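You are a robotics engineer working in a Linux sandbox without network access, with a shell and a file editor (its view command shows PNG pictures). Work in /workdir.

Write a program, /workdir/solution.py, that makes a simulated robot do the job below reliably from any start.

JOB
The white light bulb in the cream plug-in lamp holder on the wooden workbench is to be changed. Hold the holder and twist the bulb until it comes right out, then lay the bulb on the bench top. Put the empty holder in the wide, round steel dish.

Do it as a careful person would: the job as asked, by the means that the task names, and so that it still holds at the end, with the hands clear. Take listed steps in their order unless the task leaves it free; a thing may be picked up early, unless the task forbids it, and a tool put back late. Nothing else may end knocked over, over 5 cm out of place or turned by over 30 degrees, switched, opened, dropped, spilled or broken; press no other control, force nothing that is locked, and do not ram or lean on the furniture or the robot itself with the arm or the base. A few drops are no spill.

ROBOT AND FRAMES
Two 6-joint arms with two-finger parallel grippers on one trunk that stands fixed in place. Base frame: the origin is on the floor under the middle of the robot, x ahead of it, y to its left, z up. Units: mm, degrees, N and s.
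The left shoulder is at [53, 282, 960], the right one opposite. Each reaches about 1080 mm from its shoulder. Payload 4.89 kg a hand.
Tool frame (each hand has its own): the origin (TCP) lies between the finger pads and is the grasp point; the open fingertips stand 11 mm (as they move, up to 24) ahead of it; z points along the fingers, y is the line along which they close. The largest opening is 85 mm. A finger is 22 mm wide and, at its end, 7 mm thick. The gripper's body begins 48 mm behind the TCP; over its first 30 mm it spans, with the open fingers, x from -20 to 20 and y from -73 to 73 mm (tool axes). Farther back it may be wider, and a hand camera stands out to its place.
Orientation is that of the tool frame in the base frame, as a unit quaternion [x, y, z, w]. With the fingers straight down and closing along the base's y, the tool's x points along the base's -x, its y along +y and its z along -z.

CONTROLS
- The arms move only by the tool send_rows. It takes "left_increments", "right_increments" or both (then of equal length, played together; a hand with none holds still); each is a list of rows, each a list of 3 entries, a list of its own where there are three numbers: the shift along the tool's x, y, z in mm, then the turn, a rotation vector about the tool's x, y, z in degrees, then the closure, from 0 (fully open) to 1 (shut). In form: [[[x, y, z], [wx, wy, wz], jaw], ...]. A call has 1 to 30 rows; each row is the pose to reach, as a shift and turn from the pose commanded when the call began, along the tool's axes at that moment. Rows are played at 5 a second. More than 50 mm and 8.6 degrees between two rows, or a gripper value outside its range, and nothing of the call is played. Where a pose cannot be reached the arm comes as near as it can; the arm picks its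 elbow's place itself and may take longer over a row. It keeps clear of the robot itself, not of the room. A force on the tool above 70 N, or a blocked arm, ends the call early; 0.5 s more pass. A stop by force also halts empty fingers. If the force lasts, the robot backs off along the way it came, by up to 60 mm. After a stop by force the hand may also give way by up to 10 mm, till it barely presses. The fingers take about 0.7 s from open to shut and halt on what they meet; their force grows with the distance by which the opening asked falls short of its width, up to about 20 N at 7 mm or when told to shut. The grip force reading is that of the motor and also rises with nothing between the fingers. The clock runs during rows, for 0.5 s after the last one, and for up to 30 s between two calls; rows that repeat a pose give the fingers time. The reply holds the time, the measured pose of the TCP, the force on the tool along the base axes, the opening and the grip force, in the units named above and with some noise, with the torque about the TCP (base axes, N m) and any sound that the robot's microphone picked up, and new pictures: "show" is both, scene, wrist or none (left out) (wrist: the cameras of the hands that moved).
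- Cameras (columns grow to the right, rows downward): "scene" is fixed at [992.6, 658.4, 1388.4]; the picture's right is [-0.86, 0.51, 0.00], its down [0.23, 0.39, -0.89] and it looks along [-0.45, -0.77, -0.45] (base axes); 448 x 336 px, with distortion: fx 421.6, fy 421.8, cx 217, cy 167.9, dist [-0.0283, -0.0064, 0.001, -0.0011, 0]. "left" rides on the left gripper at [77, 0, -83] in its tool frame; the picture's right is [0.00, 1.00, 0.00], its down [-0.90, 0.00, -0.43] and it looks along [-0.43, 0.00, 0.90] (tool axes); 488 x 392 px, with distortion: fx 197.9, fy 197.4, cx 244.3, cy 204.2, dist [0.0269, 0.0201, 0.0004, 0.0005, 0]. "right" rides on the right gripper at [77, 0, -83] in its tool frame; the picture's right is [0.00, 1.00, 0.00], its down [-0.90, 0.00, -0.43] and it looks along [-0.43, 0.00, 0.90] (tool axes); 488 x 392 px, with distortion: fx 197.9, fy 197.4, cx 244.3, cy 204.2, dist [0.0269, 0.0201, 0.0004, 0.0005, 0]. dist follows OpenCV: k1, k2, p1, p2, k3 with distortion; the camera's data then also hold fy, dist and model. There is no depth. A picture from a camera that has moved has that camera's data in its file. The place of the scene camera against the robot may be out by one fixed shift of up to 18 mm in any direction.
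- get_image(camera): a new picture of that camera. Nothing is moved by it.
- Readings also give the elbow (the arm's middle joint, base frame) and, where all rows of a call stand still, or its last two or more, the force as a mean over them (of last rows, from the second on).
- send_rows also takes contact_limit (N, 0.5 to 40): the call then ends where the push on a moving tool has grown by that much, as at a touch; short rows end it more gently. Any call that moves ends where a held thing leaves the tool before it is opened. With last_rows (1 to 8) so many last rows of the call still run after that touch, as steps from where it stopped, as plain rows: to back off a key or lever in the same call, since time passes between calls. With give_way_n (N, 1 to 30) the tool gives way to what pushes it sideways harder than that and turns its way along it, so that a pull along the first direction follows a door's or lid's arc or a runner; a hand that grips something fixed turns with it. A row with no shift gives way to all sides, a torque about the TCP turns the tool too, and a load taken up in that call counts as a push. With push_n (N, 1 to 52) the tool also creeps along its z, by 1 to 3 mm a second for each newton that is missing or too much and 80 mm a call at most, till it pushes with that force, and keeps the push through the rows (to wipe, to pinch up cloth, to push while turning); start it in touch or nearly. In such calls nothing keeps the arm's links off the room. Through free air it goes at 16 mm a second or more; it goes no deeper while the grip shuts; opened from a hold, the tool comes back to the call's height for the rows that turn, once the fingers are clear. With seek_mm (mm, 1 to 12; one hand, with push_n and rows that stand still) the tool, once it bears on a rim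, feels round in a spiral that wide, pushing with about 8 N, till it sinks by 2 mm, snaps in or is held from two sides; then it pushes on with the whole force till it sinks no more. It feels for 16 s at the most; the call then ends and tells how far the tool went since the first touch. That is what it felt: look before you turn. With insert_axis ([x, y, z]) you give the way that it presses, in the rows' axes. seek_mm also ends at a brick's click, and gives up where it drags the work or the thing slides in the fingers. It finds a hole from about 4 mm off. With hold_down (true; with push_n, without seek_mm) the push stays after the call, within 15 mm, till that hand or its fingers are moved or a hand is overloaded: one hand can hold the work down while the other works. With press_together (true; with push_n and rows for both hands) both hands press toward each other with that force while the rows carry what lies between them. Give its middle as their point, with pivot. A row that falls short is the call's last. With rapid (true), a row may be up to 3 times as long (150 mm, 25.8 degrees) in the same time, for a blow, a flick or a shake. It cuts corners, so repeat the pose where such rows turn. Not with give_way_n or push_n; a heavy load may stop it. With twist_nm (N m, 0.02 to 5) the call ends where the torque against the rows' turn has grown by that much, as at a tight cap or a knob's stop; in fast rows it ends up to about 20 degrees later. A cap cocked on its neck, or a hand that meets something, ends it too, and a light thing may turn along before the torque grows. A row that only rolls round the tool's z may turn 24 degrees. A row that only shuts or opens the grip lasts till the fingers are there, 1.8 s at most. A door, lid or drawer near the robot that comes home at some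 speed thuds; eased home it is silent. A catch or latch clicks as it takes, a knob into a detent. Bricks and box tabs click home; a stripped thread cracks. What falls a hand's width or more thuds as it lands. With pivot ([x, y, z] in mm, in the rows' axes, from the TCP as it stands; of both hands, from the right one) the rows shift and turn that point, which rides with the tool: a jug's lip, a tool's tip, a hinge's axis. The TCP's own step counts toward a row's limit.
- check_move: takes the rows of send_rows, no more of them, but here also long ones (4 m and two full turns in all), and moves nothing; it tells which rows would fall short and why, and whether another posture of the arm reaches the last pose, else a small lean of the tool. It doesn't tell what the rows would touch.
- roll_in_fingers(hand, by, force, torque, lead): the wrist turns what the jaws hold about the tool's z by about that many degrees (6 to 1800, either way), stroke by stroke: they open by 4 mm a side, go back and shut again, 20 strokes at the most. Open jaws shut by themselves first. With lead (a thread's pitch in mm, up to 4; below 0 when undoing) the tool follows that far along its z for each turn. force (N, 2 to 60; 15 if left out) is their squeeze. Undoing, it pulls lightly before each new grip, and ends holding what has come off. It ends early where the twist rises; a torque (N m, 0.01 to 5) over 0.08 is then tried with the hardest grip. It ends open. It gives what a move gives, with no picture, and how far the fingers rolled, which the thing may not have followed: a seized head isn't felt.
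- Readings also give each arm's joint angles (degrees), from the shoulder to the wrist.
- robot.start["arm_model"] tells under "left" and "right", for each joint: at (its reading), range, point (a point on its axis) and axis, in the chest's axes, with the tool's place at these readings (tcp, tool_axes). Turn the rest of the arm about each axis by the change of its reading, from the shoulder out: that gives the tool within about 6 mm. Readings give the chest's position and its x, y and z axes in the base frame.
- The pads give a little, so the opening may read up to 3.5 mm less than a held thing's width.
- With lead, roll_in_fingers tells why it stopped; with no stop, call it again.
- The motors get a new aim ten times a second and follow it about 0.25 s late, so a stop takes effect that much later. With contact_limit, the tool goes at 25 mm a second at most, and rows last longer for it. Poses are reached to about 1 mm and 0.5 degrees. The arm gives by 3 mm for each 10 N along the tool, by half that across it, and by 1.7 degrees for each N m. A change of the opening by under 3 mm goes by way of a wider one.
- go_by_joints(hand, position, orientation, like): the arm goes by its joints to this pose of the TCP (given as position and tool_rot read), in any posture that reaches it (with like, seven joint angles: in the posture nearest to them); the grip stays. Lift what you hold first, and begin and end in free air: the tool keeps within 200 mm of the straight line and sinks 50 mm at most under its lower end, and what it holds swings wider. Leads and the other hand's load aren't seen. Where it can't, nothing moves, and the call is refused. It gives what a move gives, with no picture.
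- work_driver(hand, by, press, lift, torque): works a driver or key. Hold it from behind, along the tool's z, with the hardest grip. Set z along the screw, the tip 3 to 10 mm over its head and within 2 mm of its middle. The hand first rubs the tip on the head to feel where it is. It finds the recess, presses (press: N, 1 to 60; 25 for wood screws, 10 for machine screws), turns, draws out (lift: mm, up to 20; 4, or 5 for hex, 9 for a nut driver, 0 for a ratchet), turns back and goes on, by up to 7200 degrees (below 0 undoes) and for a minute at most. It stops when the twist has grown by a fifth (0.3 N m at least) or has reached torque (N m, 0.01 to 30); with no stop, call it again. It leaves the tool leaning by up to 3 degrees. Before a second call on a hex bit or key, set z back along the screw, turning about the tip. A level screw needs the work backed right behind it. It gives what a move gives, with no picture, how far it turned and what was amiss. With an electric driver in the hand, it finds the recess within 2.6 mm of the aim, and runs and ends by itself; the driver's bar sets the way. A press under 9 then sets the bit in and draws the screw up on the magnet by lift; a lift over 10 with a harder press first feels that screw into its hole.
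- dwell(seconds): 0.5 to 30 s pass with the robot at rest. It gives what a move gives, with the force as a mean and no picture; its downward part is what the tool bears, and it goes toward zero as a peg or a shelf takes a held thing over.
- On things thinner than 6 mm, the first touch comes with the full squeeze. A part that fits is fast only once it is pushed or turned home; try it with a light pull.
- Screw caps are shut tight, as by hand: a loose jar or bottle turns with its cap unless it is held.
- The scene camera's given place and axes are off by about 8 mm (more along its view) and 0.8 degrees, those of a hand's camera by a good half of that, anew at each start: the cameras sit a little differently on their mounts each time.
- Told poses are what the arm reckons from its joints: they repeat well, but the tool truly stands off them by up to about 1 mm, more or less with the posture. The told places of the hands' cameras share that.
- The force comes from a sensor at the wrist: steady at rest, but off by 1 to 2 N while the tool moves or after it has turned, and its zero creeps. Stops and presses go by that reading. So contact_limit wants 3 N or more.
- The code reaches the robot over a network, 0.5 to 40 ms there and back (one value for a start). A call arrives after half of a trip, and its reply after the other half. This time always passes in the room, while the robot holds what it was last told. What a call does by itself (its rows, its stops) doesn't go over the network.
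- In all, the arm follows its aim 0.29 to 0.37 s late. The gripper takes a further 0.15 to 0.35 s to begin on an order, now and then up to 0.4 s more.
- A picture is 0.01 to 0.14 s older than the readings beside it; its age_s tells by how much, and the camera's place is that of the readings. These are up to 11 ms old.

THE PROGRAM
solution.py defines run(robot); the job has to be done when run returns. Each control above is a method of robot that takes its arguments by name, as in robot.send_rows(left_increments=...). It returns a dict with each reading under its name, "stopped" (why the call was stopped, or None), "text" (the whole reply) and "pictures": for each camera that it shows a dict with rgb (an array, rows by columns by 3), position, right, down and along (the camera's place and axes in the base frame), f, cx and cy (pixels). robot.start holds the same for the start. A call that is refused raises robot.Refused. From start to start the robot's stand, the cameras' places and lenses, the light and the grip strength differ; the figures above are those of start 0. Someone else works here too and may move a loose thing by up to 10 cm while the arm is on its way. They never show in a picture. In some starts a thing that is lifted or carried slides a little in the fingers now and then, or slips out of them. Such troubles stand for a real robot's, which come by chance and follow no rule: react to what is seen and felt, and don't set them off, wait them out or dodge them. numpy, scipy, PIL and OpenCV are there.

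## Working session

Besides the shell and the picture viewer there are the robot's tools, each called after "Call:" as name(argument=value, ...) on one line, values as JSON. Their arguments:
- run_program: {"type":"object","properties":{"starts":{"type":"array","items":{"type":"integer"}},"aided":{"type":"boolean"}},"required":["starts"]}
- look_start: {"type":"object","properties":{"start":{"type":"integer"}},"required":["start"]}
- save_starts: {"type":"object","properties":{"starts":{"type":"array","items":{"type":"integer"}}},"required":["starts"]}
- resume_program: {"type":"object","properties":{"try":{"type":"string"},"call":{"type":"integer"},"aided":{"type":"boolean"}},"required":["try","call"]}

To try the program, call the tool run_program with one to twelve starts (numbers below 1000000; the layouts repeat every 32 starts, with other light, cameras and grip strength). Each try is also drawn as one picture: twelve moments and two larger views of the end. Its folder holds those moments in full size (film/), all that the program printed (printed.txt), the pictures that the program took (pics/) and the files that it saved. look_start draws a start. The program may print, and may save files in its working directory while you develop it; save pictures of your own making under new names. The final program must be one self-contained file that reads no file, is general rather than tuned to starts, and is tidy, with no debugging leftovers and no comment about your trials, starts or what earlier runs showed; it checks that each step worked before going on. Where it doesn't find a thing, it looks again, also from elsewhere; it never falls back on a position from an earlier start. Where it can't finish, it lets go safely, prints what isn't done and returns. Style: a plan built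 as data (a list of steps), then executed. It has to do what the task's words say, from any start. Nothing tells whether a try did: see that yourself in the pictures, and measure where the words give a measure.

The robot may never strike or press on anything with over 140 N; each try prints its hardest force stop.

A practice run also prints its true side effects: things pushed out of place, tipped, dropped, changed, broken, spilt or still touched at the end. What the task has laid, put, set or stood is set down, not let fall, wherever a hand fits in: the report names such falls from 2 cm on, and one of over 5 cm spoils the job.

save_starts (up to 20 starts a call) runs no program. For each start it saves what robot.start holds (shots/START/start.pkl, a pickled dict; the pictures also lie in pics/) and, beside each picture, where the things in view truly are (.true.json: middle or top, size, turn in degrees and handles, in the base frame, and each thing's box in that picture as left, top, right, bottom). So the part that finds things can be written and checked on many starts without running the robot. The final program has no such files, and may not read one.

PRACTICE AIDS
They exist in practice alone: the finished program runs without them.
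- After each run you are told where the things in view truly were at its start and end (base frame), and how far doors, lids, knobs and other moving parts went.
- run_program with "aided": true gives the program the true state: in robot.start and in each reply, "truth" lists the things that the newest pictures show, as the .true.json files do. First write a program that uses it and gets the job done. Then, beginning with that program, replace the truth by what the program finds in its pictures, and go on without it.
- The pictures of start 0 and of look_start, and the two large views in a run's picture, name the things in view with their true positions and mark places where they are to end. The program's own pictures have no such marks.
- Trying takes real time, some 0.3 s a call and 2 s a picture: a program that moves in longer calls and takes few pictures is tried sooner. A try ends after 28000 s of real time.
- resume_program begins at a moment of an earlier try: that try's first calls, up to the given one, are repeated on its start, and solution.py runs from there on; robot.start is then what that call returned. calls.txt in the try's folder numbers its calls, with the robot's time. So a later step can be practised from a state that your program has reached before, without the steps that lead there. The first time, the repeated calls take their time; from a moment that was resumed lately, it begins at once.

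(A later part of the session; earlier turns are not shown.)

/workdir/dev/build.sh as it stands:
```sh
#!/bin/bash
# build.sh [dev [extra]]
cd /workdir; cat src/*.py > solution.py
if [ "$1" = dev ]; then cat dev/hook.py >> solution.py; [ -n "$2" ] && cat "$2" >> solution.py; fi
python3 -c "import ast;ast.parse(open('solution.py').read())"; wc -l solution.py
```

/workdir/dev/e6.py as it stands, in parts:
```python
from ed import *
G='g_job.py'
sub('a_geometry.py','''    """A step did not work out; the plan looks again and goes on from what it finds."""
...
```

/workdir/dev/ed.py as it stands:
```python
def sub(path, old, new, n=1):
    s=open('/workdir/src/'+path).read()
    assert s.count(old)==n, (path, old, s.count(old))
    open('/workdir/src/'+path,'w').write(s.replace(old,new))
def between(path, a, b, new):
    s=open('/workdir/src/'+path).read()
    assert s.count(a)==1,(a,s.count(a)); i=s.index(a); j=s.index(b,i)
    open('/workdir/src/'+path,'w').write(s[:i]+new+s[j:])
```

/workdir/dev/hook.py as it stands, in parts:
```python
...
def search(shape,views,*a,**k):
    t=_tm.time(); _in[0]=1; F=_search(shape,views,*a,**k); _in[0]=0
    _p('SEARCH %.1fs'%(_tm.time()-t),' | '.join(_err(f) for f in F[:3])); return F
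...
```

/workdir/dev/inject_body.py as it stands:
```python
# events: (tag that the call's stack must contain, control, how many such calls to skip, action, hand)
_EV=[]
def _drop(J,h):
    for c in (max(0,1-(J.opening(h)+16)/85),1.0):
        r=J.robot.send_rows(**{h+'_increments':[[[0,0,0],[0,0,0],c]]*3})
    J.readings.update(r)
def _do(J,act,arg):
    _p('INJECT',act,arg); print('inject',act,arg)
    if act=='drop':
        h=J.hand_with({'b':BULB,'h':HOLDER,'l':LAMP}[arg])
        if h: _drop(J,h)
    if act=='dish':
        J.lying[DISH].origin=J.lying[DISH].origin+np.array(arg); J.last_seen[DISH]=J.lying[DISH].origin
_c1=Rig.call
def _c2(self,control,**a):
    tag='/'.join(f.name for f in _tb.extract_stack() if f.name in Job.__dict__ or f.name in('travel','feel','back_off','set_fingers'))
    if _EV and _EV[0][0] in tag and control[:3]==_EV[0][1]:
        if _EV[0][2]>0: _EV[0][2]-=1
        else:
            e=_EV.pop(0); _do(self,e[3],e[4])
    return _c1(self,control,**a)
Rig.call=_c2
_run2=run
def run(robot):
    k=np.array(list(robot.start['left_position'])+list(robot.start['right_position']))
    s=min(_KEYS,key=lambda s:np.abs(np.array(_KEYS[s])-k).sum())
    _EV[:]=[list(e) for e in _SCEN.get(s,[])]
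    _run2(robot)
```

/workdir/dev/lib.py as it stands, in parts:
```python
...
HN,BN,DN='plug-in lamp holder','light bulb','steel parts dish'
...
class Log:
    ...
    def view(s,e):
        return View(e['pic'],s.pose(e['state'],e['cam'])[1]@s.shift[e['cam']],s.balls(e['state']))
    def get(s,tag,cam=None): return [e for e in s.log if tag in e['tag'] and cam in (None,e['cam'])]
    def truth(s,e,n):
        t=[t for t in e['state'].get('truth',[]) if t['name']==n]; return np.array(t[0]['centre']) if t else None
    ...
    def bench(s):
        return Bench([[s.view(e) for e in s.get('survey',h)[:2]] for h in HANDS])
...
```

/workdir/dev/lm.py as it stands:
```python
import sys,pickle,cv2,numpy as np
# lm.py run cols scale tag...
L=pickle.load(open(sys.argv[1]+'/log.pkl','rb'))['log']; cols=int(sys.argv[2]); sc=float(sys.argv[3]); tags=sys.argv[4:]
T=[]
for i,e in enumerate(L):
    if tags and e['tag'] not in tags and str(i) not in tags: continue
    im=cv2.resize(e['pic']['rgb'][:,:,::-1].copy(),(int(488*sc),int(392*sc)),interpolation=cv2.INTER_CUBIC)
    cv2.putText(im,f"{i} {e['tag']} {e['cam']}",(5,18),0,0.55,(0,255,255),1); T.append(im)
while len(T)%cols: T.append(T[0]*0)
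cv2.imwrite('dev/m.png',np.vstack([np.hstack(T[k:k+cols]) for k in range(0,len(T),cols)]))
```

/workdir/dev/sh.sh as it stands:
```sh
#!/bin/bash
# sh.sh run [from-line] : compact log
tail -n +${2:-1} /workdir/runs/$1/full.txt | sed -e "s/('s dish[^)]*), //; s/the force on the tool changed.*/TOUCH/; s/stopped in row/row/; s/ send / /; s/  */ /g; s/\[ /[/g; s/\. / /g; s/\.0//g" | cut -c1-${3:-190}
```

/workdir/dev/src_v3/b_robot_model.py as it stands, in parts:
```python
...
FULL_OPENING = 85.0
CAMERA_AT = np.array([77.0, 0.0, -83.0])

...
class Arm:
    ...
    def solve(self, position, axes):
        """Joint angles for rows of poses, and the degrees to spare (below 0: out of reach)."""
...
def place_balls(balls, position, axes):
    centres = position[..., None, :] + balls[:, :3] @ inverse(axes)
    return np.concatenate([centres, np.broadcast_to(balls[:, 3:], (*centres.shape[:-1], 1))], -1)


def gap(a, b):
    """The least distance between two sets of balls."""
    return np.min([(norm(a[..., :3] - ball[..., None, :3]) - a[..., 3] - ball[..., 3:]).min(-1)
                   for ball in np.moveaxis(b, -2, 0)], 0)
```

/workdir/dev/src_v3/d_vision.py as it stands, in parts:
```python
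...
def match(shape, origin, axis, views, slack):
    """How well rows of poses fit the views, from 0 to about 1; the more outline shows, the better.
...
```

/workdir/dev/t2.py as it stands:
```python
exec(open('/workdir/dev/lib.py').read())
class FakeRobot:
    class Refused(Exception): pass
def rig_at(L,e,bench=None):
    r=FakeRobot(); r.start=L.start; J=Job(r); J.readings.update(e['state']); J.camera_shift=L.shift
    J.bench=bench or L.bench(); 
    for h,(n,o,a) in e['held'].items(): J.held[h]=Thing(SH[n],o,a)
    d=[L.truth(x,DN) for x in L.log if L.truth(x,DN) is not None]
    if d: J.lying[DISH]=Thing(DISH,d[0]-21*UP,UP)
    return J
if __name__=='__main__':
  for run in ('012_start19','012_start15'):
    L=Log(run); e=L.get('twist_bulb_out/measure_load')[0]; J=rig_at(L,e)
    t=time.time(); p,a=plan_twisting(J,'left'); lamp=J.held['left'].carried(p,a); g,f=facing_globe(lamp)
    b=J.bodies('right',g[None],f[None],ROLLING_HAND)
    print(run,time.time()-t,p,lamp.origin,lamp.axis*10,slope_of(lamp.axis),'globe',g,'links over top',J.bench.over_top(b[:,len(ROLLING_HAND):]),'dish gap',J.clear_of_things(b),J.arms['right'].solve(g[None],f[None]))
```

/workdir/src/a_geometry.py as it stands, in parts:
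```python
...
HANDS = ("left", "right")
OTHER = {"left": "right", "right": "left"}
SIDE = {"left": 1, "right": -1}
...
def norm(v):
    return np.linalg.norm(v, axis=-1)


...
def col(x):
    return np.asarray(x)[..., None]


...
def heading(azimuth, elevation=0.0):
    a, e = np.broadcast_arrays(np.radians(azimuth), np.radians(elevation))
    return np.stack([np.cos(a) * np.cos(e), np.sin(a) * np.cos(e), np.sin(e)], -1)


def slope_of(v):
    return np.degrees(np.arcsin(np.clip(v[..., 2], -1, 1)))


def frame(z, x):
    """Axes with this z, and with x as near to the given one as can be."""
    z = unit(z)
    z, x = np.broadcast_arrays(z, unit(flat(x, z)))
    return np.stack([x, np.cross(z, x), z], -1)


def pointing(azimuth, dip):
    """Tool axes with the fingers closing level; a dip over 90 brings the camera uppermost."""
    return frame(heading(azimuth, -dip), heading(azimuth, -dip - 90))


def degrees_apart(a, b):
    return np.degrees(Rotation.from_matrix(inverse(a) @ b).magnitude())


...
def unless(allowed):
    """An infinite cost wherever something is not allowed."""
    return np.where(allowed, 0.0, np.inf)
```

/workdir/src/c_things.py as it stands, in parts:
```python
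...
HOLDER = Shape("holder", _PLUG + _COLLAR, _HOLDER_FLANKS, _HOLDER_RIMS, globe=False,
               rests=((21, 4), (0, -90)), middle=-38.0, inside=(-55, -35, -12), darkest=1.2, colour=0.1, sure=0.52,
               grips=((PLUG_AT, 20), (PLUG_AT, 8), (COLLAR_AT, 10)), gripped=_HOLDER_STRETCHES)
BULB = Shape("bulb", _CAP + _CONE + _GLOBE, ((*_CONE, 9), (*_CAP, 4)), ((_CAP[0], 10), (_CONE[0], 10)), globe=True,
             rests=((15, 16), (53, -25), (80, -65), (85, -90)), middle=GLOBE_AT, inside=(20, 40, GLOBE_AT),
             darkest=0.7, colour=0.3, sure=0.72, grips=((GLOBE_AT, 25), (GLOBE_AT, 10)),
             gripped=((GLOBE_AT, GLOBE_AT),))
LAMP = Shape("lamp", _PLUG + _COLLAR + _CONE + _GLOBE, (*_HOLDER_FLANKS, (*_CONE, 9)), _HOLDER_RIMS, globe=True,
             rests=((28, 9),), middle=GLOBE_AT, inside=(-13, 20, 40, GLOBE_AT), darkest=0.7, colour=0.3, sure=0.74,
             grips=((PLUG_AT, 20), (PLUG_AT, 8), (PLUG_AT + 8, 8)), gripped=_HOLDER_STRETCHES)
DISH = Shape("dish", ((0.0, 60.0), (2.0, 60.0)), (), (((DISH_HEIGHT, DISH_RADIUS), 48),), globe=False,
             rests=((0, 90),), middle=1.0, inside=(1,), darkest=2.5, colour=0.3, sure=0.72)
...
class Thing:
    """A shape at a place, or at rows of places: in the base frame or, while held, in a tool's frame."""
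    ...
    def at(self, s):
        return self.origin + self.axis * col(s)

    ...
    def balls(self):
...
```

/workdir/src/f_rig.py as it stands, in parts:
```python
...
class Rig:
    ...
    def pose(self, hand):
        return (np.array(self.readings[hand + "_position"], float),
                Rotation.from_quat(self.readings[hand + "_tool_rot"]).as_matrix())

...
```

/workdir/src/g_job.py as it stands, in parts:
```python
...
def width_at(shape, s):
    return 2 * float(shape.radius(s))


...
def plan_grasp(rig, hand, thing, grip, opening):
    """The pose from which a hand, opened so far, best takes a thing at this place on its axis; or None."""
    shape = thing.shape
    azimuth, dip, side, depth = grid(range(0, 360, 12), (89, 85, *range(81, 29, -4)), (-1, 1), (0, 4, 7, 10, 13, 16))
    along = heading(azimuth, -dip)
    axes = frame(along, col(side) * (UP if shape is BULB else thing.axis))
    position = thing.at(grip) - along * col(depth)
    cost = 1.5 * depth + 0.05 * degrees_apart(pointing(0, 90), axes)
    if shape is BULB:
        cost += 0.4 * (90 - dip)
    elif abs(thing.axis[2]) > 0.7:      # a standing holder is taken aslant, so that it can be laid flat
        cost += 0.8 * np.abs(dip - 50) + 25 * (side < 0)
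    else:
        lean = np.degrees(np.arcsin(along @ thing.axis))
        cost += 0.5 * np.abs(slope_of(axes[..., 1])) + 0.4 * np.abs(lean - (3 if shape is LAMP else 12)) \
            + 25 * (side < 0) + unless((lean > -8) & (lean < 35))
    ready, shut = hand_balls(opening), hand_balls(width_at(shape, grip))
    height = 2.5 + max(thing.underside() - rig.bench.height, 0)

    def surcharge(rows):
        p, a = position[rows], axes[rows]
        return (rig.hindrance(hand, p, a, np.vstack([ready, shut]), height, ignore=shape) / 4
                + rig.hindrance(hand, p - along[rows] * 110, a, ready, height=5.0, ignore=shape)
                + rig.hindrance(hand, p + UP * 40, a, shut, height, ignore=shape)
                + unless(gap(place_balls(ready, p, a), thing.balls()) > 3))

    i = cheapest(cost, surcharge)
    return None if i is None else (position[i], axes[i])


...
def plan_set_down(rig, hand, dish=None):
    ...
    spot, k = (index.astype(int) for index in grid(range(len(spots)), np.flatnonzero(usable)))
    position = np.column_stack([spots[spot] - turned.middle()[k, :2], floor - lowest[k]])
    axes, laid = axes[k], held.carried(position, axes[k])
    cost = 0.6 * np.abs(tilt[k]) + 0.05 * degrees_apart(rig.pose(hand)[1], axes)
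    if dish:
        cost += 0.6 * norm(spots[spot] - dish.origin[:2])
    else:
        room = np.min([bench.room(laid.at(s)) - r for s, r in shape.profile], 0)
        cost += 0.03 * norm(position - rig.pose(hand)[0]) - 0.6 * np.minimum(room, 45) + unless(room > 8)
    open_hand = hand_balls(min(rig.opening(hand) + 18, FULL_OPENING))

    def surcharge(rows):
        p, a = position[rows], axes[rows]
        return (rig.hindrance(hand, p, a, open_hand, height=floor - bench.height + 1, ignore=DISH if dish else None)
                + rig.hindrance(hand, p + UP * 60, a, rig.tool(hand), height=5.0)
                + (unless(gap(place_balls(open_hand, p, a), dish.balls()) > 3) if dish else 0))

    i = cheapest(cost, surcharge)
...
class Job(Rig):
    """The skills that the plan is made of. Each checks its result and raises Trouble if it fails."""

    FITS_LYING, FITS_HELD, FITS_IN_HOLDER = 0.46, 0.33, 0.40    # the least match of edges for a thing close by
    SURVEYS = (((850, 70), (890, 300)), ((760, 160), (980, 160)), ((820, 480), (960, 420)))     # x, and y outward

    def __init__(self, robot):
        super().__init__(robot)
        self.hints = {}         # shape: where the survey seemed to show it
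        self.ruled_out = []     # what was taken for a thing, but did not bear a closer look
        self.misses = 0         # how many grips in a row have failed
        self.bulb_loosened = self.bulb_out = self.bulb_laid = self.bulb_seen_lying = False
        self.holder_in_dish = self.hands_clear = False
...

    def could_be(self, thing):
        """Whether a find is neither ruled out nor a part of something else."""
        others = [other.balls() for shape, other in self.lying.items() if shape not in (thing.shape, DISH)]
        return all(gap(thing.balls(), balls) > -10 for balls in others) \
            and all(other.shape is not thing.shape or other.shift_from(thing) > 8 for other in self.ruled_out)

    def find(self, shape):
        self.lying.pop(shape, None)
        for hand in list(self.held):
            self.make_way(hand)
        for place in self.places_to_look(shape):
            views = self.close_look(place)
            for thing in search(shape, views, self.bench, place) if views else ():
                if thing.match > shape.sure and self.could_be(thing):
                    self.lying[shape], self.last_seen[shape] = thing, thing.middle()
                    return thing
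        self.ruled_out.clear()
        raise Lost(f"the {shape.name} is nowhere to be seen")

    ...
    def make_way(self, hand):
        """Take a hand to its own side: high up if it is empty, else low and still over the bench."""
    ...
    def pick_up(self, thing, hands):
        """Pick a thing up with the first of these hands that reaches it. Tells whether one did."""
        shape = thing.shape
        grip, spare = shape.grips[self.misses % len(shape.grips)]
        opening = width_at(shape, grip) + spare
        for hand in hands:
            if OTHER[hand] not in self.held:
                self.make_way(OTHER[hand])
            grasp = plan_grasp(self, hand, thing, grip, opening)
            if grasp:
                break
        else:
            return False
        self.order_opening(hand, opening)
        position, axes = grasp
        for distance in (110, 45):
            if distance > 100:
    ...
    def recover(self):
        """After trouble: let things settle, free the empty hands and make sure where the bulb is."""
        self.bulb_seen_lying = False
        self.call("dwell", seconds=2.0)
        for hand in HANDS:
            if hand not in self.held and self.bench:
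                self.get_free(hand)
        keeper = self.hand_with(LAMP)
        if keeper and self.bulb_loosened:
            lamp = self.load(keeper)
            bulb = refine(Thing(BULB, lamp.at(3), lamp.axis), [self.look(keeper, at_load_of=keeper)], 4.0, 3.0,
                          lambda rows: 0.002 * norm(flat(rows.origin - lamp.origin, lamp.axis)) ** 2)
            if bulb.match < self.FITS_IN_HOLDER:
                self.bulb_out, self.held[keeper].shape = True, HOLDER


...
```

```bash
cd /workdir; dev/sh.sh 016_start0 1 200 | grep -B12 -A9 "#66 PIC" | grep -v SEARCH | cut -c1-170; python3 dev/lm.py runs/016_start0 3 0.9 22 23 24; cp dev/m.png dev/m1.png; python3 dev/lm.py runs/016_start3 3 0.9 18 19 20; python3 -c "
import cv2,numpy as np
cv2.imwrite('dev/m.png',np.vstack([cv2.imread('dev/m1.png'),cv2.imread('dev/m.png')]))"
```

```text
 182.5 PLAN plan_grasp 0.5s [844.3 228 911.5]
 186.8 #59 lay_bulb/fetch/pick_up/travel right 5 [783.8 201.1 998.9] z [5 2 -8.] w 85.1 q [34 53 49 138 96 8.] F [-1.8, 1.8, -0.3] 
 186.8 #60 PIC 21 lay_bulb/fetch/pick_up/still_there right [('holder', [822, 411, 945], 59), ('t bulb', [861, 224, 905], 74)]
 186.8 FIT bulb m=0.71 at [861.7 221.9 906.7] az 161 sl 16 err [0.7 -2.1 1.7]
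 186.8 FIT bulb m=0.71 at [861.7 221.9 906.7] az 161 sl 16 err [0.7 -2.1 1.7]
 190.6 #61 lay_bulb/fetch/pick_up/feel right 14 [819.7 217.4 948 ] z [6 2 -8.] w 85.1 q [34 62 38 138 96 8.] F [-0.2, 0, -0.2] 
 190.6 #62 PIC 22 lay_bulb/fetch/pick_up/still_there right [('holder', [822, 411, 945], 59), ('t bulb', [861, 224, 905], 74)]
 190.6 FIT bulb m=0.64 at [860.9 222.2 906.5] az 161 sl 16 err [-0.1 -1.8 1.5]
 190.6 FIT bulb m=0.64 at [860.9 222.2 906.5] az 161 sl 16 err [-0.1 -1.8 1.5]
 193.7 #63 lay_bulb/fetch/pick_up/close_on/feel right 10 [843 228.3 911.3] z [5 2 -8.] w 85.1 q [33 70 29 135 96 8.] F [0, 0, 0.2] 
 196 #64 lay_bulb/fetch/pick_up/close_on/set_fingers right 3 [843 228.2 911.7] z [5 2 -8.] w 66 q [33 70 29 135 96 8.] F [0, 0.1, 0.3] 
 198.3 #65 lay_bulb/fetch/pick_up right 5 [843 228.2 947.6] z [5 2 -8.] w 59.2 q [33 69 26 131 96 8.] F [0, 0.3, -0.4] 
 198.3 #66 PIC 23 lay_bulb/fetch/pick_up/measure_load right [('holder', [822, 411, 945], 59), ('t bulb', [862, 225, 915], 74)]
 198.3 FIT bulb m=0.21 at [861.1 236.3 918.8] az -155 sl 9 err [-0.9 11.3 3.8] shift 51
 198.3 PLAN plan_set_down 0.2s [768 211.8 910.8]
 202.5 #67 lay_bulb/fetch/pick_up/measure_load/take_anew/put_aside/travel right 12 [767.9 211.8 971.2] z [1 6 -8.] w 59.2 q [27 56 43 122 63 -48.] F [1.3, -2.2, -0.5] 
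 205.8 #68 lay_bulb/fetch/pick_up/measure_load/take_anew/put_aside/sink/feel right 26 [768.1 211.8 937.3] z [1 6 -8.] w 59.2 q [27 58 45 126 63 -48.] F [0, -0.4, 1.7] row
 207.5 #69 lay_bulb/fetch/pick_up/measure_load/take_anew/put_aside/release/set_fingers right 3 [768.1 211.9 937.2] z [1 6 -8.] w 77.2 q [27 58 45 126 63 -48.] F [-0.2, 0,
 210.6 #70 lay_bulb/fetch/pick_up/measure_load/take_anew/put_aside/release/feel right 12 [764.4 195.5 989.1] z [1 6 -8.] w 77.2 q [26 54 46 122 62 -49.] F [0, 0.3, -1] 
 210.6 TROUBLE
 210.6 STEP recover bench 881
 213.2 #71 dwel recover right 0 [764.3 195.5 989.1] z [1 6 -8.] w 77.2 q [26 54 46 122 62 -49.] F [-0.2, 0.2, -0.8] 
```

View /workdir/dev/m.png

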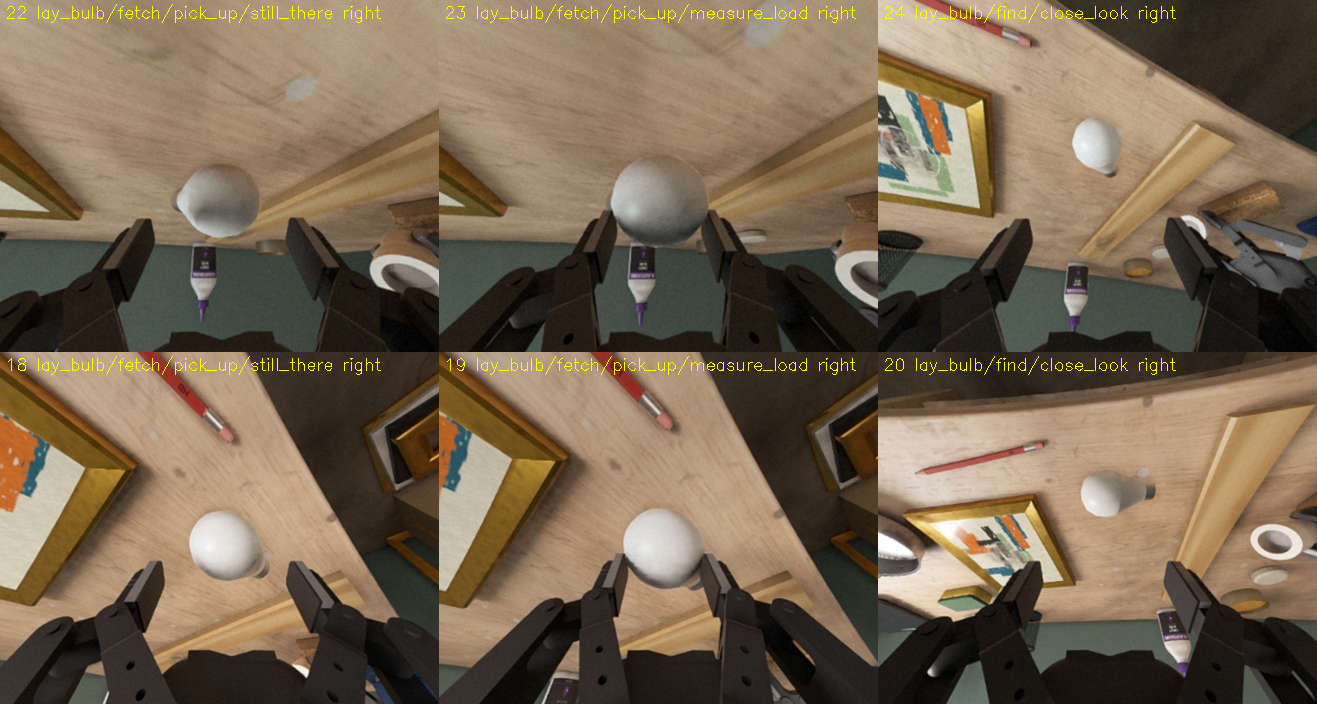

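```bash
cd /workdir; for r in 016_start3 016_start0 015_start6; do echo $r; dev/sh.sh $r 1 200 | grep "lay_bulb/fetch/pick_up[ /]" | grep "close_on\|pick_up right\|pick_up left\|pick_up/measure_load [rl]" | cut -c1-170; done; grep -n "^ *6[345]" runs/016_start0/calls.txt | cut -c1-400; head -3 runs/016_start0/calls.txt | cut -c1-300
```

```text
016_start3
 163.8 #52 lay_bulb/fetch/pick_up/close_on/feel right 10 [765.3 170.3 912.8] z [2 2 -10.] w 85.2 q [31 60 36 108 86 -17.] F [-0.2, 0.2, -0.2] 
 166.2 #53 lay_bulb/fetch/pick_up/close_on/set_fingers right 3 [765.9 170.3 913.4] z [2 2 -10.] w 64.4 q [31 60 36 109 86 -17.] F [0, -0.1, 1.8] 
 168.4 #54 lay_bulb/fetch/pick_up right 5 [765.1 170.2 949.2] z [2 2 -10.] w 55.3 q [31 60 32 104 86 -17.] F [-0.5, 0.1, -1.4] 
 168.4 #55 PIC 19 lay_bulb/fetch/pick_up/measure_load right [('holder', [821, 407, 948], 65), ('t bulb', [768, 188, 914], 77)]
 205.8 #71 lay_bulb/fetch/pick_up/close_on/feel right 11 [769 184.2 911.3] z [2 1 -10.] w 85.2 q [32 63 32 107 89 -4.] F [-0.2, 0.2, 0.1] 
 208 #72 lay_bulb/fetch/pick_up/close_on/set_fingers right 3 [769 184.1 911.7] z [2 1 -10.] w 63.6 q [32 63 32 107 89 -4.] F [-0.4, 0.4, 0] 
 209.6 #73 lay_bulb/fetch/pick_up right 5 [768.7 183.8 947.5] z [2 1 -10.] w 63.6 q [32 62 27 102 89 -4.] F [0.1, -0.2, -0.7] 
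 209.6 #74 PIC 24 lay_bulb/fetch/pick_up/measure_load right [('holder', [821, 405, 948], 68), ('t bulb', [778, 201, 937], 74)]
016_start0
 193.7 #63 lay_bulb/fetch/pick_up/close_on/feel right 10 [843 228.3 911.3] z [5 2 -8.] w 85.1 q [33 70 29 135 96 8.] F [0, 0, 0.2] 
 196 #64 lay_bulb/fetch/pick_up/close_on/set_fingers right 3 [843 228.2 911.7] z [5 2 -8.] w 66 q [33 70 29 135 96 8.] F [0, 0.1, 0.3] 
 198.3 #65 lay_bulb/fetch/pick_up right 5 [843 228.2 947.6] z [5 2 -8.] w 59.2 q [33 69 26 131 96 8.] F [0, 0.3, -0.4] 
 198.3 #66 PIC 23 lay_bulb/fetch/pick_up/measure_load right [('holder', [822, 411, 945], 59), ('t bulb', [862, 225, 915], 74)]
 239.1 #82 lay_bulb/fetch/pick_up/close_on/feel right 11 [770.9 209.9 911.7] z [4 1 -9.] w 85.1 q [36 64 33 116 98 22.] F [-0.3, 0.1, 0.1] 
 241 #83 lay_bulb/fetch/pick_up/close_on/set_fingers right 3 [770.8 209.9 912 ] z [4 1 -9.] w 63.1 q [36 64 33 116 98 22.] F [0.1, 0, 2.7] 
 242.7 #84 lay_bulb/fetch/pick_up right 5 [770.5 209.7 947.6] z [4 1 -9.] w 63.1 q [36 63 29 112 98 22.] F [0.3, 0.2, -0.7] 
 242.7 #85 PIC 28 lay_bulb/fetch/pick_up/measure_load right [('holder', [822, 411, 945], 59), ('t bulb', [783, 221, 940], 74)]
015_start6
 210.7 #70 lay_bulb/fetch/pick_up/close_on/feel right 11 [737.1 31.3 910.8] z [0 -0 -10.] w 84.8 q [24 49 54 103 91 60.] F [-0.5, -0.3, -0.1] 
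 212.4 #71 lay_bulb/fetch/pick_up/close_on/set_fingers right 3 [737 31.3 911.1] z [0 -0 -10.] w 63.6 q [24 49 54 104 91 60.] F [0.3, -0.3, -0.3] 
 214.1 #72 lay_bulb/fetch/pick_up right 5 [737 31.1 947.4] z [0 -0 -10.] w 63.6 q [24 47 51 99 91 60.] F [-0.3, -0.6, -0.6] 
 214.1 #73 PIC 28 lay_bulb/fetch/pick_up/measure_load right [('holder', [821, 409, 947], 61), ('t bulb', [745, 14, 941], 74)]
63:63 190.6 s send_rows
64:64 190.7 s get_image
65:65 193.7 s send_rows
1 3.5 s send_rows
2 3.6 s get_image
3 6.2 s send_rows
```

```bash
cd /workdir; cat > dev/t13.py <<'E'
exec(open('/workdir/dev/lib.py').read())
import os
out=[]
for run in sorted(os.listdir('/workdir/runs')):
    if run<'014' or not os.path.exists(f'/workdir/runs/{run}/log.pkl'): continue
    L=Log(run); E=L.get('take_lamp/find/close_look')[:6]; B=L.bench()
    for a,b in zip(E[::2],E[1::2]):
        V=[L.view(a),L.view(b)]; h,bu=L.truth(a,HN),L.truth(a,BN)
        if bu is None or h is None: continue
        F=search(LAMP,V,B,bu)
        if not F: continue
        f=F[0]; print(run,'whole' if norm(h-bu)<80 else 'APART','%.2f holder part %.2f'%(f.match,match(HOLDER,f.origin[None],f.axis[None],V,0.5)[0]),'err %.0f'%norm(f.at(-40.)-h))
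E
time python3 dev/t13.py
```

```text
014_start21 whole 0.99 holder part 0.61 err 1
014_start22 whole 1.01 holder part 0.60 err 2
014_start23 whole 0.96 holder part 0.55 err 2
014_start36 whole 0.96 holder part 0.62 err 2
014_start38 whole 0.95 holder part 0.54 err 4
014_start38 whole 0.98 holder part 0.57 err 1
014_start42 whole 0.94 holder part 0.57 err 3
014_start42 whole 0.54 holder part 0.09 err 116
014_start42 whole 1.00 holder part 0.64 err 3
015_start0 whole 0.92 holder part 0.49 err 2
015_start0 whole 0.94 holder part 0.51 err 2
015_start1 whole 0.91 holder part 0.56 err 1
015_start2 whole 0.98 holder part 0.59 err 2
015_start2 whole 0.97 holder part 0.56 err 2
015_start2 whole 0.88 holder part 0.49 err 3
015_start4 whole 0.91 holder part 0.45 err 2
015_start5 whole 1.00 holder part 0.59 err 2
015_start5 APART 0.72 holder part 0.05 err 60
015_start5 APART 0.68 holder part 0.04 err 70
015_start6 whole 0.96 holder part 0.57 err 2
016_start0 whole 0.93 holder part 0.51 err 2
016_start0 whole 1.00 holder part 0.53 err 2
016_start2 whole 0.99 holder part 0.61 err 2
016_start2 whole 0.97 holder part 0.57 err 2
016_start3 whole 0.99 holder part 0.58 err 1
016_start4 whole 0.90 holder part 0.58 err 3
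016_start5 whole 1.00 holder part 0.60 err 2
016_start5 APART 0.77 holder part 0.23 err 67
016_start5 APART 0.76 holder part 0.07 err 69
016_start7 whole 0.95 holder part 0.60 err 3
real	2m1.474s
user	2m10.251s
sys	0m3.919s
```

```bash
cd /workdir/dev; cat > e7.py <<'E'
from ed import *
G='g_job.py'
between(G,'    along = heading(azimuth, -dip)\n    axes = frame(along, col(side)','    ready, shut =','''    along = heading(azimuth, -dip)
    onward = thing.axis if grip < shape.middle and shape is not BULB else -thing.axis      # to the free end
    axes = frame(along, col(side) * onward)
    position = thing.at(grip) - along * col(depth)
    cost = 1.5 * depth + 0.05 * degrees_apart(pointing(0, 90), axes) + 0.5 * np.abs(slope_of(axes[..., 1]))
    if shape is BULB:
        cost += 0.4 * (90 - dip) + 10 * (side < 0)
    elif abs(onward[2]) > 0.7:          # a standing holder is taken aslant, so that it can be laid flat
        cost += 0.8 * np.abs(dip - 50) + 25 * (side < 0)
    else:
        lean = np.degrees(np.arcsin(along @ onward))
        cost += 0.4 * np.abs(lean - (3 if shape is LAMP else 12)) + 25 * (side < 0) + unless((lean > -8) & (lean < 35))
''')
sub(G,"onward = thing.axis if grip < shape.middle and shape is not BULB else -thing.axis      # to the free end","onward = thing.axis if grip < shape.middle else -thing.axis     # from the grip to the free end")
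between(G,'''        grip, spare = shape.grips[''','''            if OTHER[hand] not in self.held:
                self.make_way(OTHER[hand])
            grasp''','''        for (grip, spare), hand in product(np.roll(shape.grips, -self.misses, 0), hands):
            opening = width_at(shape, grip) + spare
''')
sub(G,'''    FITS_LYING, FITS_HELD, FITS_IN_HOLDER = 0.46, 0.33, 0.40    # the least match of edges for a thing close by
''','''    FITS_LYING, FITS_HELD, FITS_AS_PART = 0.46, 0.33, 0.37      # the least match of edges for a thing close by
''')
sub(G,"self.FITS_IN_HOLDER","self.FITS_AS_PART")
between(G,'    def could_be(','        others = ','''    def could_be(self, thing, views):
        """Whether a find is whole, not a part of something else, and not ruled out before."""
        if thing.shape is LAMP and match(HOLDER, thing.origin[None], thing.axis[None], views, 0.5) < self.FITS_AS_PART:
            return False
''')
sub(G,"self.could_be(thing):","self.could_be(thing, views):")
E
python3 e7.py
cat > t14.py <<'E'
exec(open('/workdir/dev/t2.py').read().split("if __name__")[0])
rng=np.random.default_rng(0)
for run in ('016_start7','016_start2'):
    L=Log(run); e=L.get('survey')[-1]; J=rig_at(L,e); X=J.lying[DISH].origin[0]+43
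    for shape in (HOLDER,BULB,LAMP):
        n=0; bad=[]; t=time.time()
        for k in range(25):
            x,y,az=X+rng.uniform(-160,40),rng.uniform(120,300),rng.uniform(0,360)
            rise,sl=shape.rests[0]; th=Thing(shape,np.array([x,y,J.bench.height+rise]),heading(az,sl))
            ok=None
            for (g,sp),h in product(shape.grips,HANDS):
                o=OTHER[h]; q=J.arms[o].solve(np.array([[680,SIDE[o]*400,1180.]]),pointing(0,90)[None])[0][0]
                J.readings[o+'_position']=[680,SIDE[o]*400,1180.]; J.readings[o+'_tool_rot']=[0,1,0,0]; J.readings[o+'_joint angles']=[q[0],q[1],0,*q[2:]]
                if plan_grasp(J,h,th,g,width_at(shape,g)+sp): ok=(g,h); break
            if not ok: bad.append((int(x-X),int(y),int(az)))
        print(run,X,shape.name,'unreachable',bad,'%.1fs'%((time.time()-t)/25))
E
python3 t14.py
```

```text
016_start7 973.0 holder unreachable [(36, 243, 234), (-41, 180, 140), (18, 160, 224), (-92, 147, 162), (-71, 291, 179)] 1.5s
016_start7 973.0 bulb unreachable [] 0.2s
016_start7 973.0 lamp unreachable [(16, 211, 123), (-44, 154, 189), (35, 226, 115), (-14, 135, 142)] 0.8s
016_start2 923.0 holder unreachable [(38, 260, 174)] 0.9s
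016_start2 923.0 bulb unreachable [] 0.4s
016_start2 923.0 lamp unreachable [(-14, 134, 126), (10, 267, 140), (-10, 135, 153), (17, 233, 128), (-53, 271, 175)] 0.9s
```

```bash
cd /workdir/dev; python3 - <<'E'
from ed import *
G='g_job.py'
sub(G,"unless(gap(place_balls(ready, p, a), thing.balls()) > 3))","unless(gap(place_balls(ready, p, a), thing.balls()) > 1))")
sub(G,"""        cost += 0.4 * np.abs(lean - (3 if shape is LAMP else 12)) + 25 * (side < 0) + unless((lean > -8) & (lean < 35))
""","""        cost += 0.4 * np.abs(lean - (3 if shape is LAMP else 12)) + 25 * (side < 0) + unless(np.abs(lean) < 35) \\
            + unless(lean > -8 or_awkward)
""")
E
sed -n '/^def plan_grasp/,/^def facing/p' ../src/g_job.py
```

```text
def plan_grasp(rig, hand, thing, grip, opening):
    """The pose from which a hand, opened so far, best takes a thing at this place on its axis; or None."""
    shape = thing.shape
    azimuth, dip, side, depth = grid(range(0, 360, 12), (89, 85, *range(81, 29, -4)), (-1, 1), (0, 4, 7, 10, 13, 16))
    along = heading(azimuth, -dip)
    onward = thing.axis if grip < shape.middle else -thing.axis     # from the grip to the free end
    axes = frame(along, col(side) * onward)
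    position = thing.at(grip) - along * col(depth)
    cost = 1.5 * depth + 0.05 * degrees_apart(pointing(0, 90), axes) + 0.5 * np.abs(slope_of(axes[..., 1]))
    if shape is BULB:
        cost += 0.4 * (90 - dip) + 10 * (side < 0)
    elif abs(onward[2]) > 0.7:          # a standing holder is taken aslant, so that it can be laid flat
        cost += 0.8 * np.abs(dip - 50) + 25 * (side < 0)
    else:
        lean = np.degrees(np.arcsin(along @ onward))
        cost += 0.4 * np.abs(lean - (3 if shape is LAMP else 12)) + 25 * (side < 0) + unless(np.abs(lean) < 35) \
            + unless(lean > -8 or_awkward)
    ready, shut = hand_balls(opening), hand_balls(width_at(shape, grip))
    height = 2.5 + max(thing.underside() - rig.bench.height, 0)

    def surcharge(rows):
        p, a = position[rows], axes[rows]
        return (rig.hindrance(hand, p, a, np.vstack([ready, shut]), height, ignore=shape) / 4
                + rig.hindrance(hand, p - along[rows] * 110, a, ready, height=5.0, ignore=shape)
                + rig.hindrance(hand, p + UP * 40, a, shut, height, ignore=shape)
                + unless(gap(place_balls(ready, p, a), thing.balls()) > 1))

    i = cheapest(cost, surcharge)
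    return None if i is None else (position[i], axes[i])


def facing_globe(lamp):
```

```bash
cd /workdir/dev; python3 - <<'E'
from ed import *
G='g_job.py'
between(G,"        cost += 0.4 * np.abs(lean - (3 if shape is LAMP else 12))","    ready, shut =","""        best, over_free_end = (3, 80.0) if shape is LAMP else (12, np.inf)
        cost += 0.4 * np.abs(lean - best) + 25 * (side < 0) + np.where(lean > -8, 0, over_free_end) \\
            + unless(np.abs(lean) < 35)
""")
sub(G,"""        cost += 0.03 * norm(position - rig.pose(hand)[0]) - 0.6 * np.minimum(room, 45) + unless(room > 8)
""","""        cost += 0.03 * norm(position - rig.pose(hand)[0]) - 0.6 * np.minimum(room, 45) + unless(room > 8) \\
            + 0.2 * np.maximum(position[:, 0] - EASY_REACH, 0)
""")
sub('b_robot_model.py',"CAMERA_AT =","EASY_REACH = 880.0      # how far ahead a hand can still point straight down, turned any way\nCAMERA_AT =")
E
python3 t14.py
```

```text
016_start7 973.0 holder unreachable [] 1.2s
016_start7 973.0 bulb unreachable [] 0.3s
016_start7 973.0 lamp unreachable [] 0.8s
016_start2 923.0 holder unreachable [] 1.0s
016_start2 923.0 bulb unreachable [] 0.3s
016_start2 923.0 lamp unreachable [] 0.7s
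```

```bash
cd /workdir; cat > dev/scen.py <<'E'
_SCEN={
 1:[('twist_bulb_out/bring/measure_load','get',0,'drop','l'),('twist_bulb_out/travel','sen',0,'drop','l')],
 10:[('hand_over/bring/measure_load','get',0,'drop','h'),('hand_over/close_on','sen',0,'drop','h')],
 3:[('lay_bulb/lower','sen',1,'drop','b')],
 13:[('lay_bulb/bring/measure_load','get',0,'drop','b')],
 5:[('twist_bulb_out/back_off','sen',0,'drop','l')],
 7:[('hand_over/close_on','sen',0,'drop','h'),('put_holder_in_dish/bring/travel','sen',0,'drop','h')],
}
E
cat dev/keys.py dev/scen.py dev/inject_body.py > dev/inject.py; dev/build.sh dev dev/inject.py
```

```text
1593 solution.py
```

Call:
run_program(starts=[1,10,3,13,5,7], aided=true)

```text
start 1: the program ran to its end; ended at 399 s after 140 calls; force stops 0; side effects: none; picture: runs/017_start1/film.png
truly, at the start (base frame, mm): plug-in lamp holder middle [973.0, 133.0, 901.0], turned 56.0 degrees; steel parts dish middle [930.0, -200.0, 901.0], turned 0.0 degrees; pencil middle [823.0, 30.0, 884.0], turned -82.0 degrees
truly, at the end (base frame, mm): plug-in lamp holder middle [932.0, -191.0, 912.0], turned 68.0 degrees; steel parts dish middle [930.0, -200.0, 901.0], turned 0.0 degrees; order card middle [843.0, -350.0, 880.0], turned -96.0 degrees; order card middle [868.0, -510.0, 880.0], turned -86.0 degrees; sanding block middle [898.0, 510.0, 895.0], turned -20.0 degrees; light bulb middle [885.0, 240.0, 905.0], turned -24.0 degrees; rubber stamp middle [998.0, -510.0, 919.0], turned -85.0 degrees; ink pad middle [998.0, -380.0, 888.0], turned 0.0 degrees; bare pine moulding middle [1013.0, 350.0, 888.0], turned 90.0 degrees
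truly, parts that move: vice jaw slides from 0 (shut) to 80 (open) mm: -0 at the start, -0 to -0 on the way, -0 at the end; vice screw bar turns from 0 (shut) to 200 (open) degrees: -0 at the start, -0 to -0 on the way, -0 at the end; glass cleaner trigger turns from 0 (shut) to 20 (open) degrees: -0 at the start, -0 to -0 on the way, -0 at the end
inject drop l
twist the bulb right out: the lamp is gone from the left hand
twist the bulb right out: the lamp sat badly in the left hand and has been set down
inject drop l
twist the bulb right out: the lamp is gone from the left hand
Done: the bulb lies on the bench top and the empty holder is in the dish.

start 10: the program ran to its end; ended at 327 s after 119 calls; force stops 0; side effects: none; picture: runs/017_start10/film.png
truly, at the start (base frame, mm): plug-in lamp holder middle [973.0, 133.0, 901.0], turned 56.0 degrees; steel parts dish middle [930.0, -200.0, 901.0], turned 0.0 degrees
truly, at the end (base frame, mm): plug-in lamp holder middle [923.0, -196.0, 935.0], turned 24.0 degrees; steel parts dish middle [930.0, -200.0, 901.0], turned 0.0 degrees; order card middle [843.0, -350.0, 880.0], turned -96.0 degrees; order card middle [868.0, -510.0, 880.0], turned -86.0 degrees; sanding block middle [898.0, 510.0, 895.0], turned -20.0 degrees; light bulb middle [876.0, 212.0, 905.0], turned 30.0 degrees; ink pad middle [998.0, -380.0, 888.0], turned 0.0 degrees; rubber stamp middle [998.0, -510.0, 919.0], turned -85.0 degrees; bare pine moulding middle [1013.0, 350.0, 888.0], turned 90.0 degrees
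truly, parts that move: vice jaw slides from 0 (shut) to 80 (open) mm: -0 at the start, -0 to -0 on the way, -0 at the end; vice screw bar turns from 0 (shut) to 200 (open) degrees: -0 at the start, -0 to -0 on the way, -0 at the end; glass cleaner trigger turns from 0 (shut) to 20 (open) degrees: -0 at the start, -0 to -0 on the way, -0 at the end
inject drop h
put the holder in the dish: the holder is gone from the left hand
inject drop h
put the holder in the dish: the holder is gone from the left hand
Done: the bulb lies on the bench top and the empty holder is in the dish.

start 3: the program ran to its end; ended at 361 s after 141 calls; force stops 0; side effects: none; picture: runs/017_start3/film.png
truly, at the start (base frame, mm): plug-in lamp holder middle [873.0, 133.0, 901.0], turned 56.0 degrees; steel parts dish middle [830.0, -200.0, 901.0], turned 0.0 degrees; order card middle [743.0, -350.0, 880.0], turned -96.0 degrees; pencil middle [723.0, 30.0, 884.0], turned -82.0 degrees
truly, at the end (base frame, mm): plug-in lamp holder middle [835.0, -207.0, 935.0], turned 148.0 degrees; steel parts dish middle [830.0, -200.0, 901.0], turned 0.0 degrees; order card middle [743.0, -350.0, 880.0], turned -96.0 degrees; sanding block middle [798.0, 510.0, 895.0], turned -20.0 degrees; order card middle [768.0, -510.0, 880.0], turned -86.0 degrees; rubber stamp middle [898.0, -510.0, 919.0], turned -85.0 degrees; ink pad middle [898.0, -380.0, 888.0], turned 0.0 degrees; bare pine moulding middle [923.0, 348.0, 888.0], turned 90.0 degrees; vice jaw middle [683.0, 770.0, 950.0], slid to -0.0 (shut 0.0, open 80.0); light bulb middle [1011.0, -276.0, 905.0], turned 99.0 degrees
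truly, parts that move: right finishing bench drawer slides from 0 (shut) to 385 (open) mm: 0 at the start, 0 to 0 on the way, 0 at the end; parcel scale tare button slides from 0 (shut) to 2 (open) mm: -0 at the start, -0 to -0 on the way, -0 at the end; vice jaw slides from 0 (shut) to 80 (open) mm: -0 at the start, -0 to -0 on the way, -0 at the end; vice screw bar turns from 0 (shut) to 200 (open) degrees: -0 at the start, -0 to -0 on the way, -0 at the end; glass cleaner trigger turns from 0 (shut) to 20 (open) degrees: -0 at the start, -0 to -0 on the way, -0 at the end
twist the bulb right out: the lamp is gone from the left hand
inject drop b
lay the bulb on the bench top: the bulb met something above the bench top
lay the bulb on the bench top: the bulb met something above the bench top
lay the bulb on the bench top: the bulb met something above the bench top
lay the bulb on the bench top: the bulb met something above the bench top
lay the bulb on the bench top: the bulb is gone from the right hand
Done: the bulb lies on the bench top and the empty holder is in the dish.

start 13: the program ran to its end; ended at 257 s after 90 calls; force stops 0; side effects: none; picture: runs/017_start13/film.png
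truly, at the start (base frame, mm): plug-in lamp holder middle [973.0, 133.0, 901.0], turned 56.0 degrees; steel parts dish middle [930.0, -200.0, 901.0], turned 0.0 degrees
truly, at the end (base frame, mm): plug-in lamp holder middle [931.0, -200.0, 912.0], turned 87.0 degrees; steel parts dish middle [930.0, -200.0, 901.0], turned 0.0 degrees; order card middle [843.0, -350.0, 880.0], turned -96.0 degrees; order card middle [868.0, -510.0, 880.0], turned -86.0 degrees; light bulb middle [879.0, 214.0, 905.0], turned -8.0 degrees; rubber stamp middle [998.0, -510.0, 919.0], turned -85.0 degrees; ink pad middle [998.0, -380.0, 888.0], turned 0.0 degrees; bare pine moulding middle [1013.0, 350.0, 888.0], turned 90.0 degrees
truly, parts that move: vice jaw slides from 0 (shut) to 80 (open) mm: -0 at the start, -0 to -0 on the way, -0 at the end; vice screw bar turns from 0 (shut) to 200 (open) degrees: -0 at the start, -0 to -0 on the way, -0 at the end; glass cleaner trigger turns from 0 (shut) to 20 (open) degrees: -0 at the start, -0 to -0 on the way, -0 at the end; parcel scale tare button slides from 0 (shut) to 2 (open) mm: -0 at the start, -0 to -0 on the way, -0 at the end
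inject drop b
lay the bulb on the bench top: the bulb is gone from the right hand
Done: the bulb lies on the bench top and the empty holder is in the dish.

start 5: the program ran to its end; ended at 386 s after 152 calls; force stops 0; side effects: none; picture: runs/017_start5/film.png
truly, at the start (base frame, mm): plug-in lamp holder middle [923.0, 133.0, 901.0], turned 56.0 degrees; steel parts dish middle [880.0, -200.0, 901.0], turned 0.0 degrees; order card middle [793.0, -350.0, 880.0], turned -96.0 degrees
truly, at the end (base frame, mm): plug-in lamp holder middle [882.0, -191.0, 912.0], turned 81.0 degrees; steel parts dish middle [880.0, -200.0, 901.0], turned 0.0 degrees; order card middle [793.0, -350.0, 880.0], turned -96.0 degrees; order card middle [818.0, -510.0, 880.0], turned -86.0 degrees; light bulb middle [848.0, 249.0, 905.0], turned 155.0 degrees; ink pad middle [948.0, -380.0, 888.0], turned 0.0 degrees; rubber stamp middle [948.0, -510.0, 919.0], turned -85.0 degrees; bare pine moulding middle [963.0, 350.0, 888.0], turned 90.0 degrees
truly, parts that move: parcel scale tare button slides from 0 (shut) to 2 (open) mm: -0 at the start, -0 to -0 on the way, -0 at the end; vice jaw slides from 0 (shut) to 80 (open) mm: -0 at the start, -0 to -0 on the way, -0 at the end; vice screw bar turns from 0 (shut) to 200 (open) degrees: -0 at the start, -0 to -0 on the way, -0 at the end; glass cleaner trigger turns from 0 (shut) to 20 (open) degrees: -0 at the start, -0 to -0 on the way, -0 at the end
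inject drop l
twist the bulb right out: the lamp is gone from the left hand
take the lamp by its holder: the lamp is nowhere to be seen
Done: the bulb lies on the bench top and the empty holder is in the dish.

start 7: the program ran to its end; ended at 1139 s after 486 calls; force stops 0; side effects: none; picture: runs/017_start7/film.png
truly, at the start (base frame, mm): plug-in lamp holder middle [973.0, 133.0, 901.0], turned 56.0 degrees; steel parts dish middle [930.0, -200.0, 901.0], turned 0.0 degrees
truly, at the end (base frame, mm): plug-in lamp holder middle [912.0, 143.0, 898.0], turned -98.0 degrees; steel parts dish middle [930.0, -200.0, 901.0], turned 0.0 degrees; order card middle [843.0, -350.0, 880.0], turned -96.0 degrees; order card middle [868.0, -510.0, 880.0], turned -86.0 degrees; sanding block middle [898.0, 510.0, 895.0], turned -20.0 degrees; light bulb middle [888.0, 232.0, 905.0], turned 30.0 degrees; ink pad middle [998.0, -380.0, 888.0], turned 0.0 degrees; rubber stamp middle [998.0, -510.0, 919.0], turned -85.0 degrees; bare pine moulding middle [1013.0, 350.0, 888.0], turned 90.0 degrees; vice jaw middle [783.0, 770.0, 950.0], slid to -0.0 (shut 0.0, open 80.0)
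truly, parts that move: vice jaw slides from 0 (shut) to 80 (open) mm: -0 at the start, -0 to -0 on the way, -0 at the end; vice screw bar turns from 0 (shut) to 200 (open) degrees: -0 at the start, -0 to -0 on the way, -0 at the end; glass cleaner trigger turns from 0 (shut) to 20 (open) degrees: -0 at the start, -0 to -0 on the way, -0 at the end; parcel scale tare button slides from 0 (shut) to 2 (open) mm: -0 at the start, -0 to -0 on the way, -0 at the end; top drawer cabinet drawer slides from 0 (shut) to 375 (open) mm: 0 at the start, 0 to 0 on the way, 0 at the end
inject drop h
put the holder in the dish: the holder is gone from the left hand
inject drop h
put the holder in the dish: the holder is gone from the right hand
put the holder in the dish: no hand reaches the holder
put the holder in the dish: the holder is nowhere to be seen
put the holder in the dish: no hand reaches the holder
put the holder in the dish: the holder is not where it was seen
put the holder in the dish: the holder is not where it was seen
put the holder in the dish: the holder is nowhere to be seen
put the holder in the dish: no hand reaches the holder
put the holder in the dish: the holder is nowhere to be seen
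Not done: see that the bulb lies there; put the holder in the dish.
```

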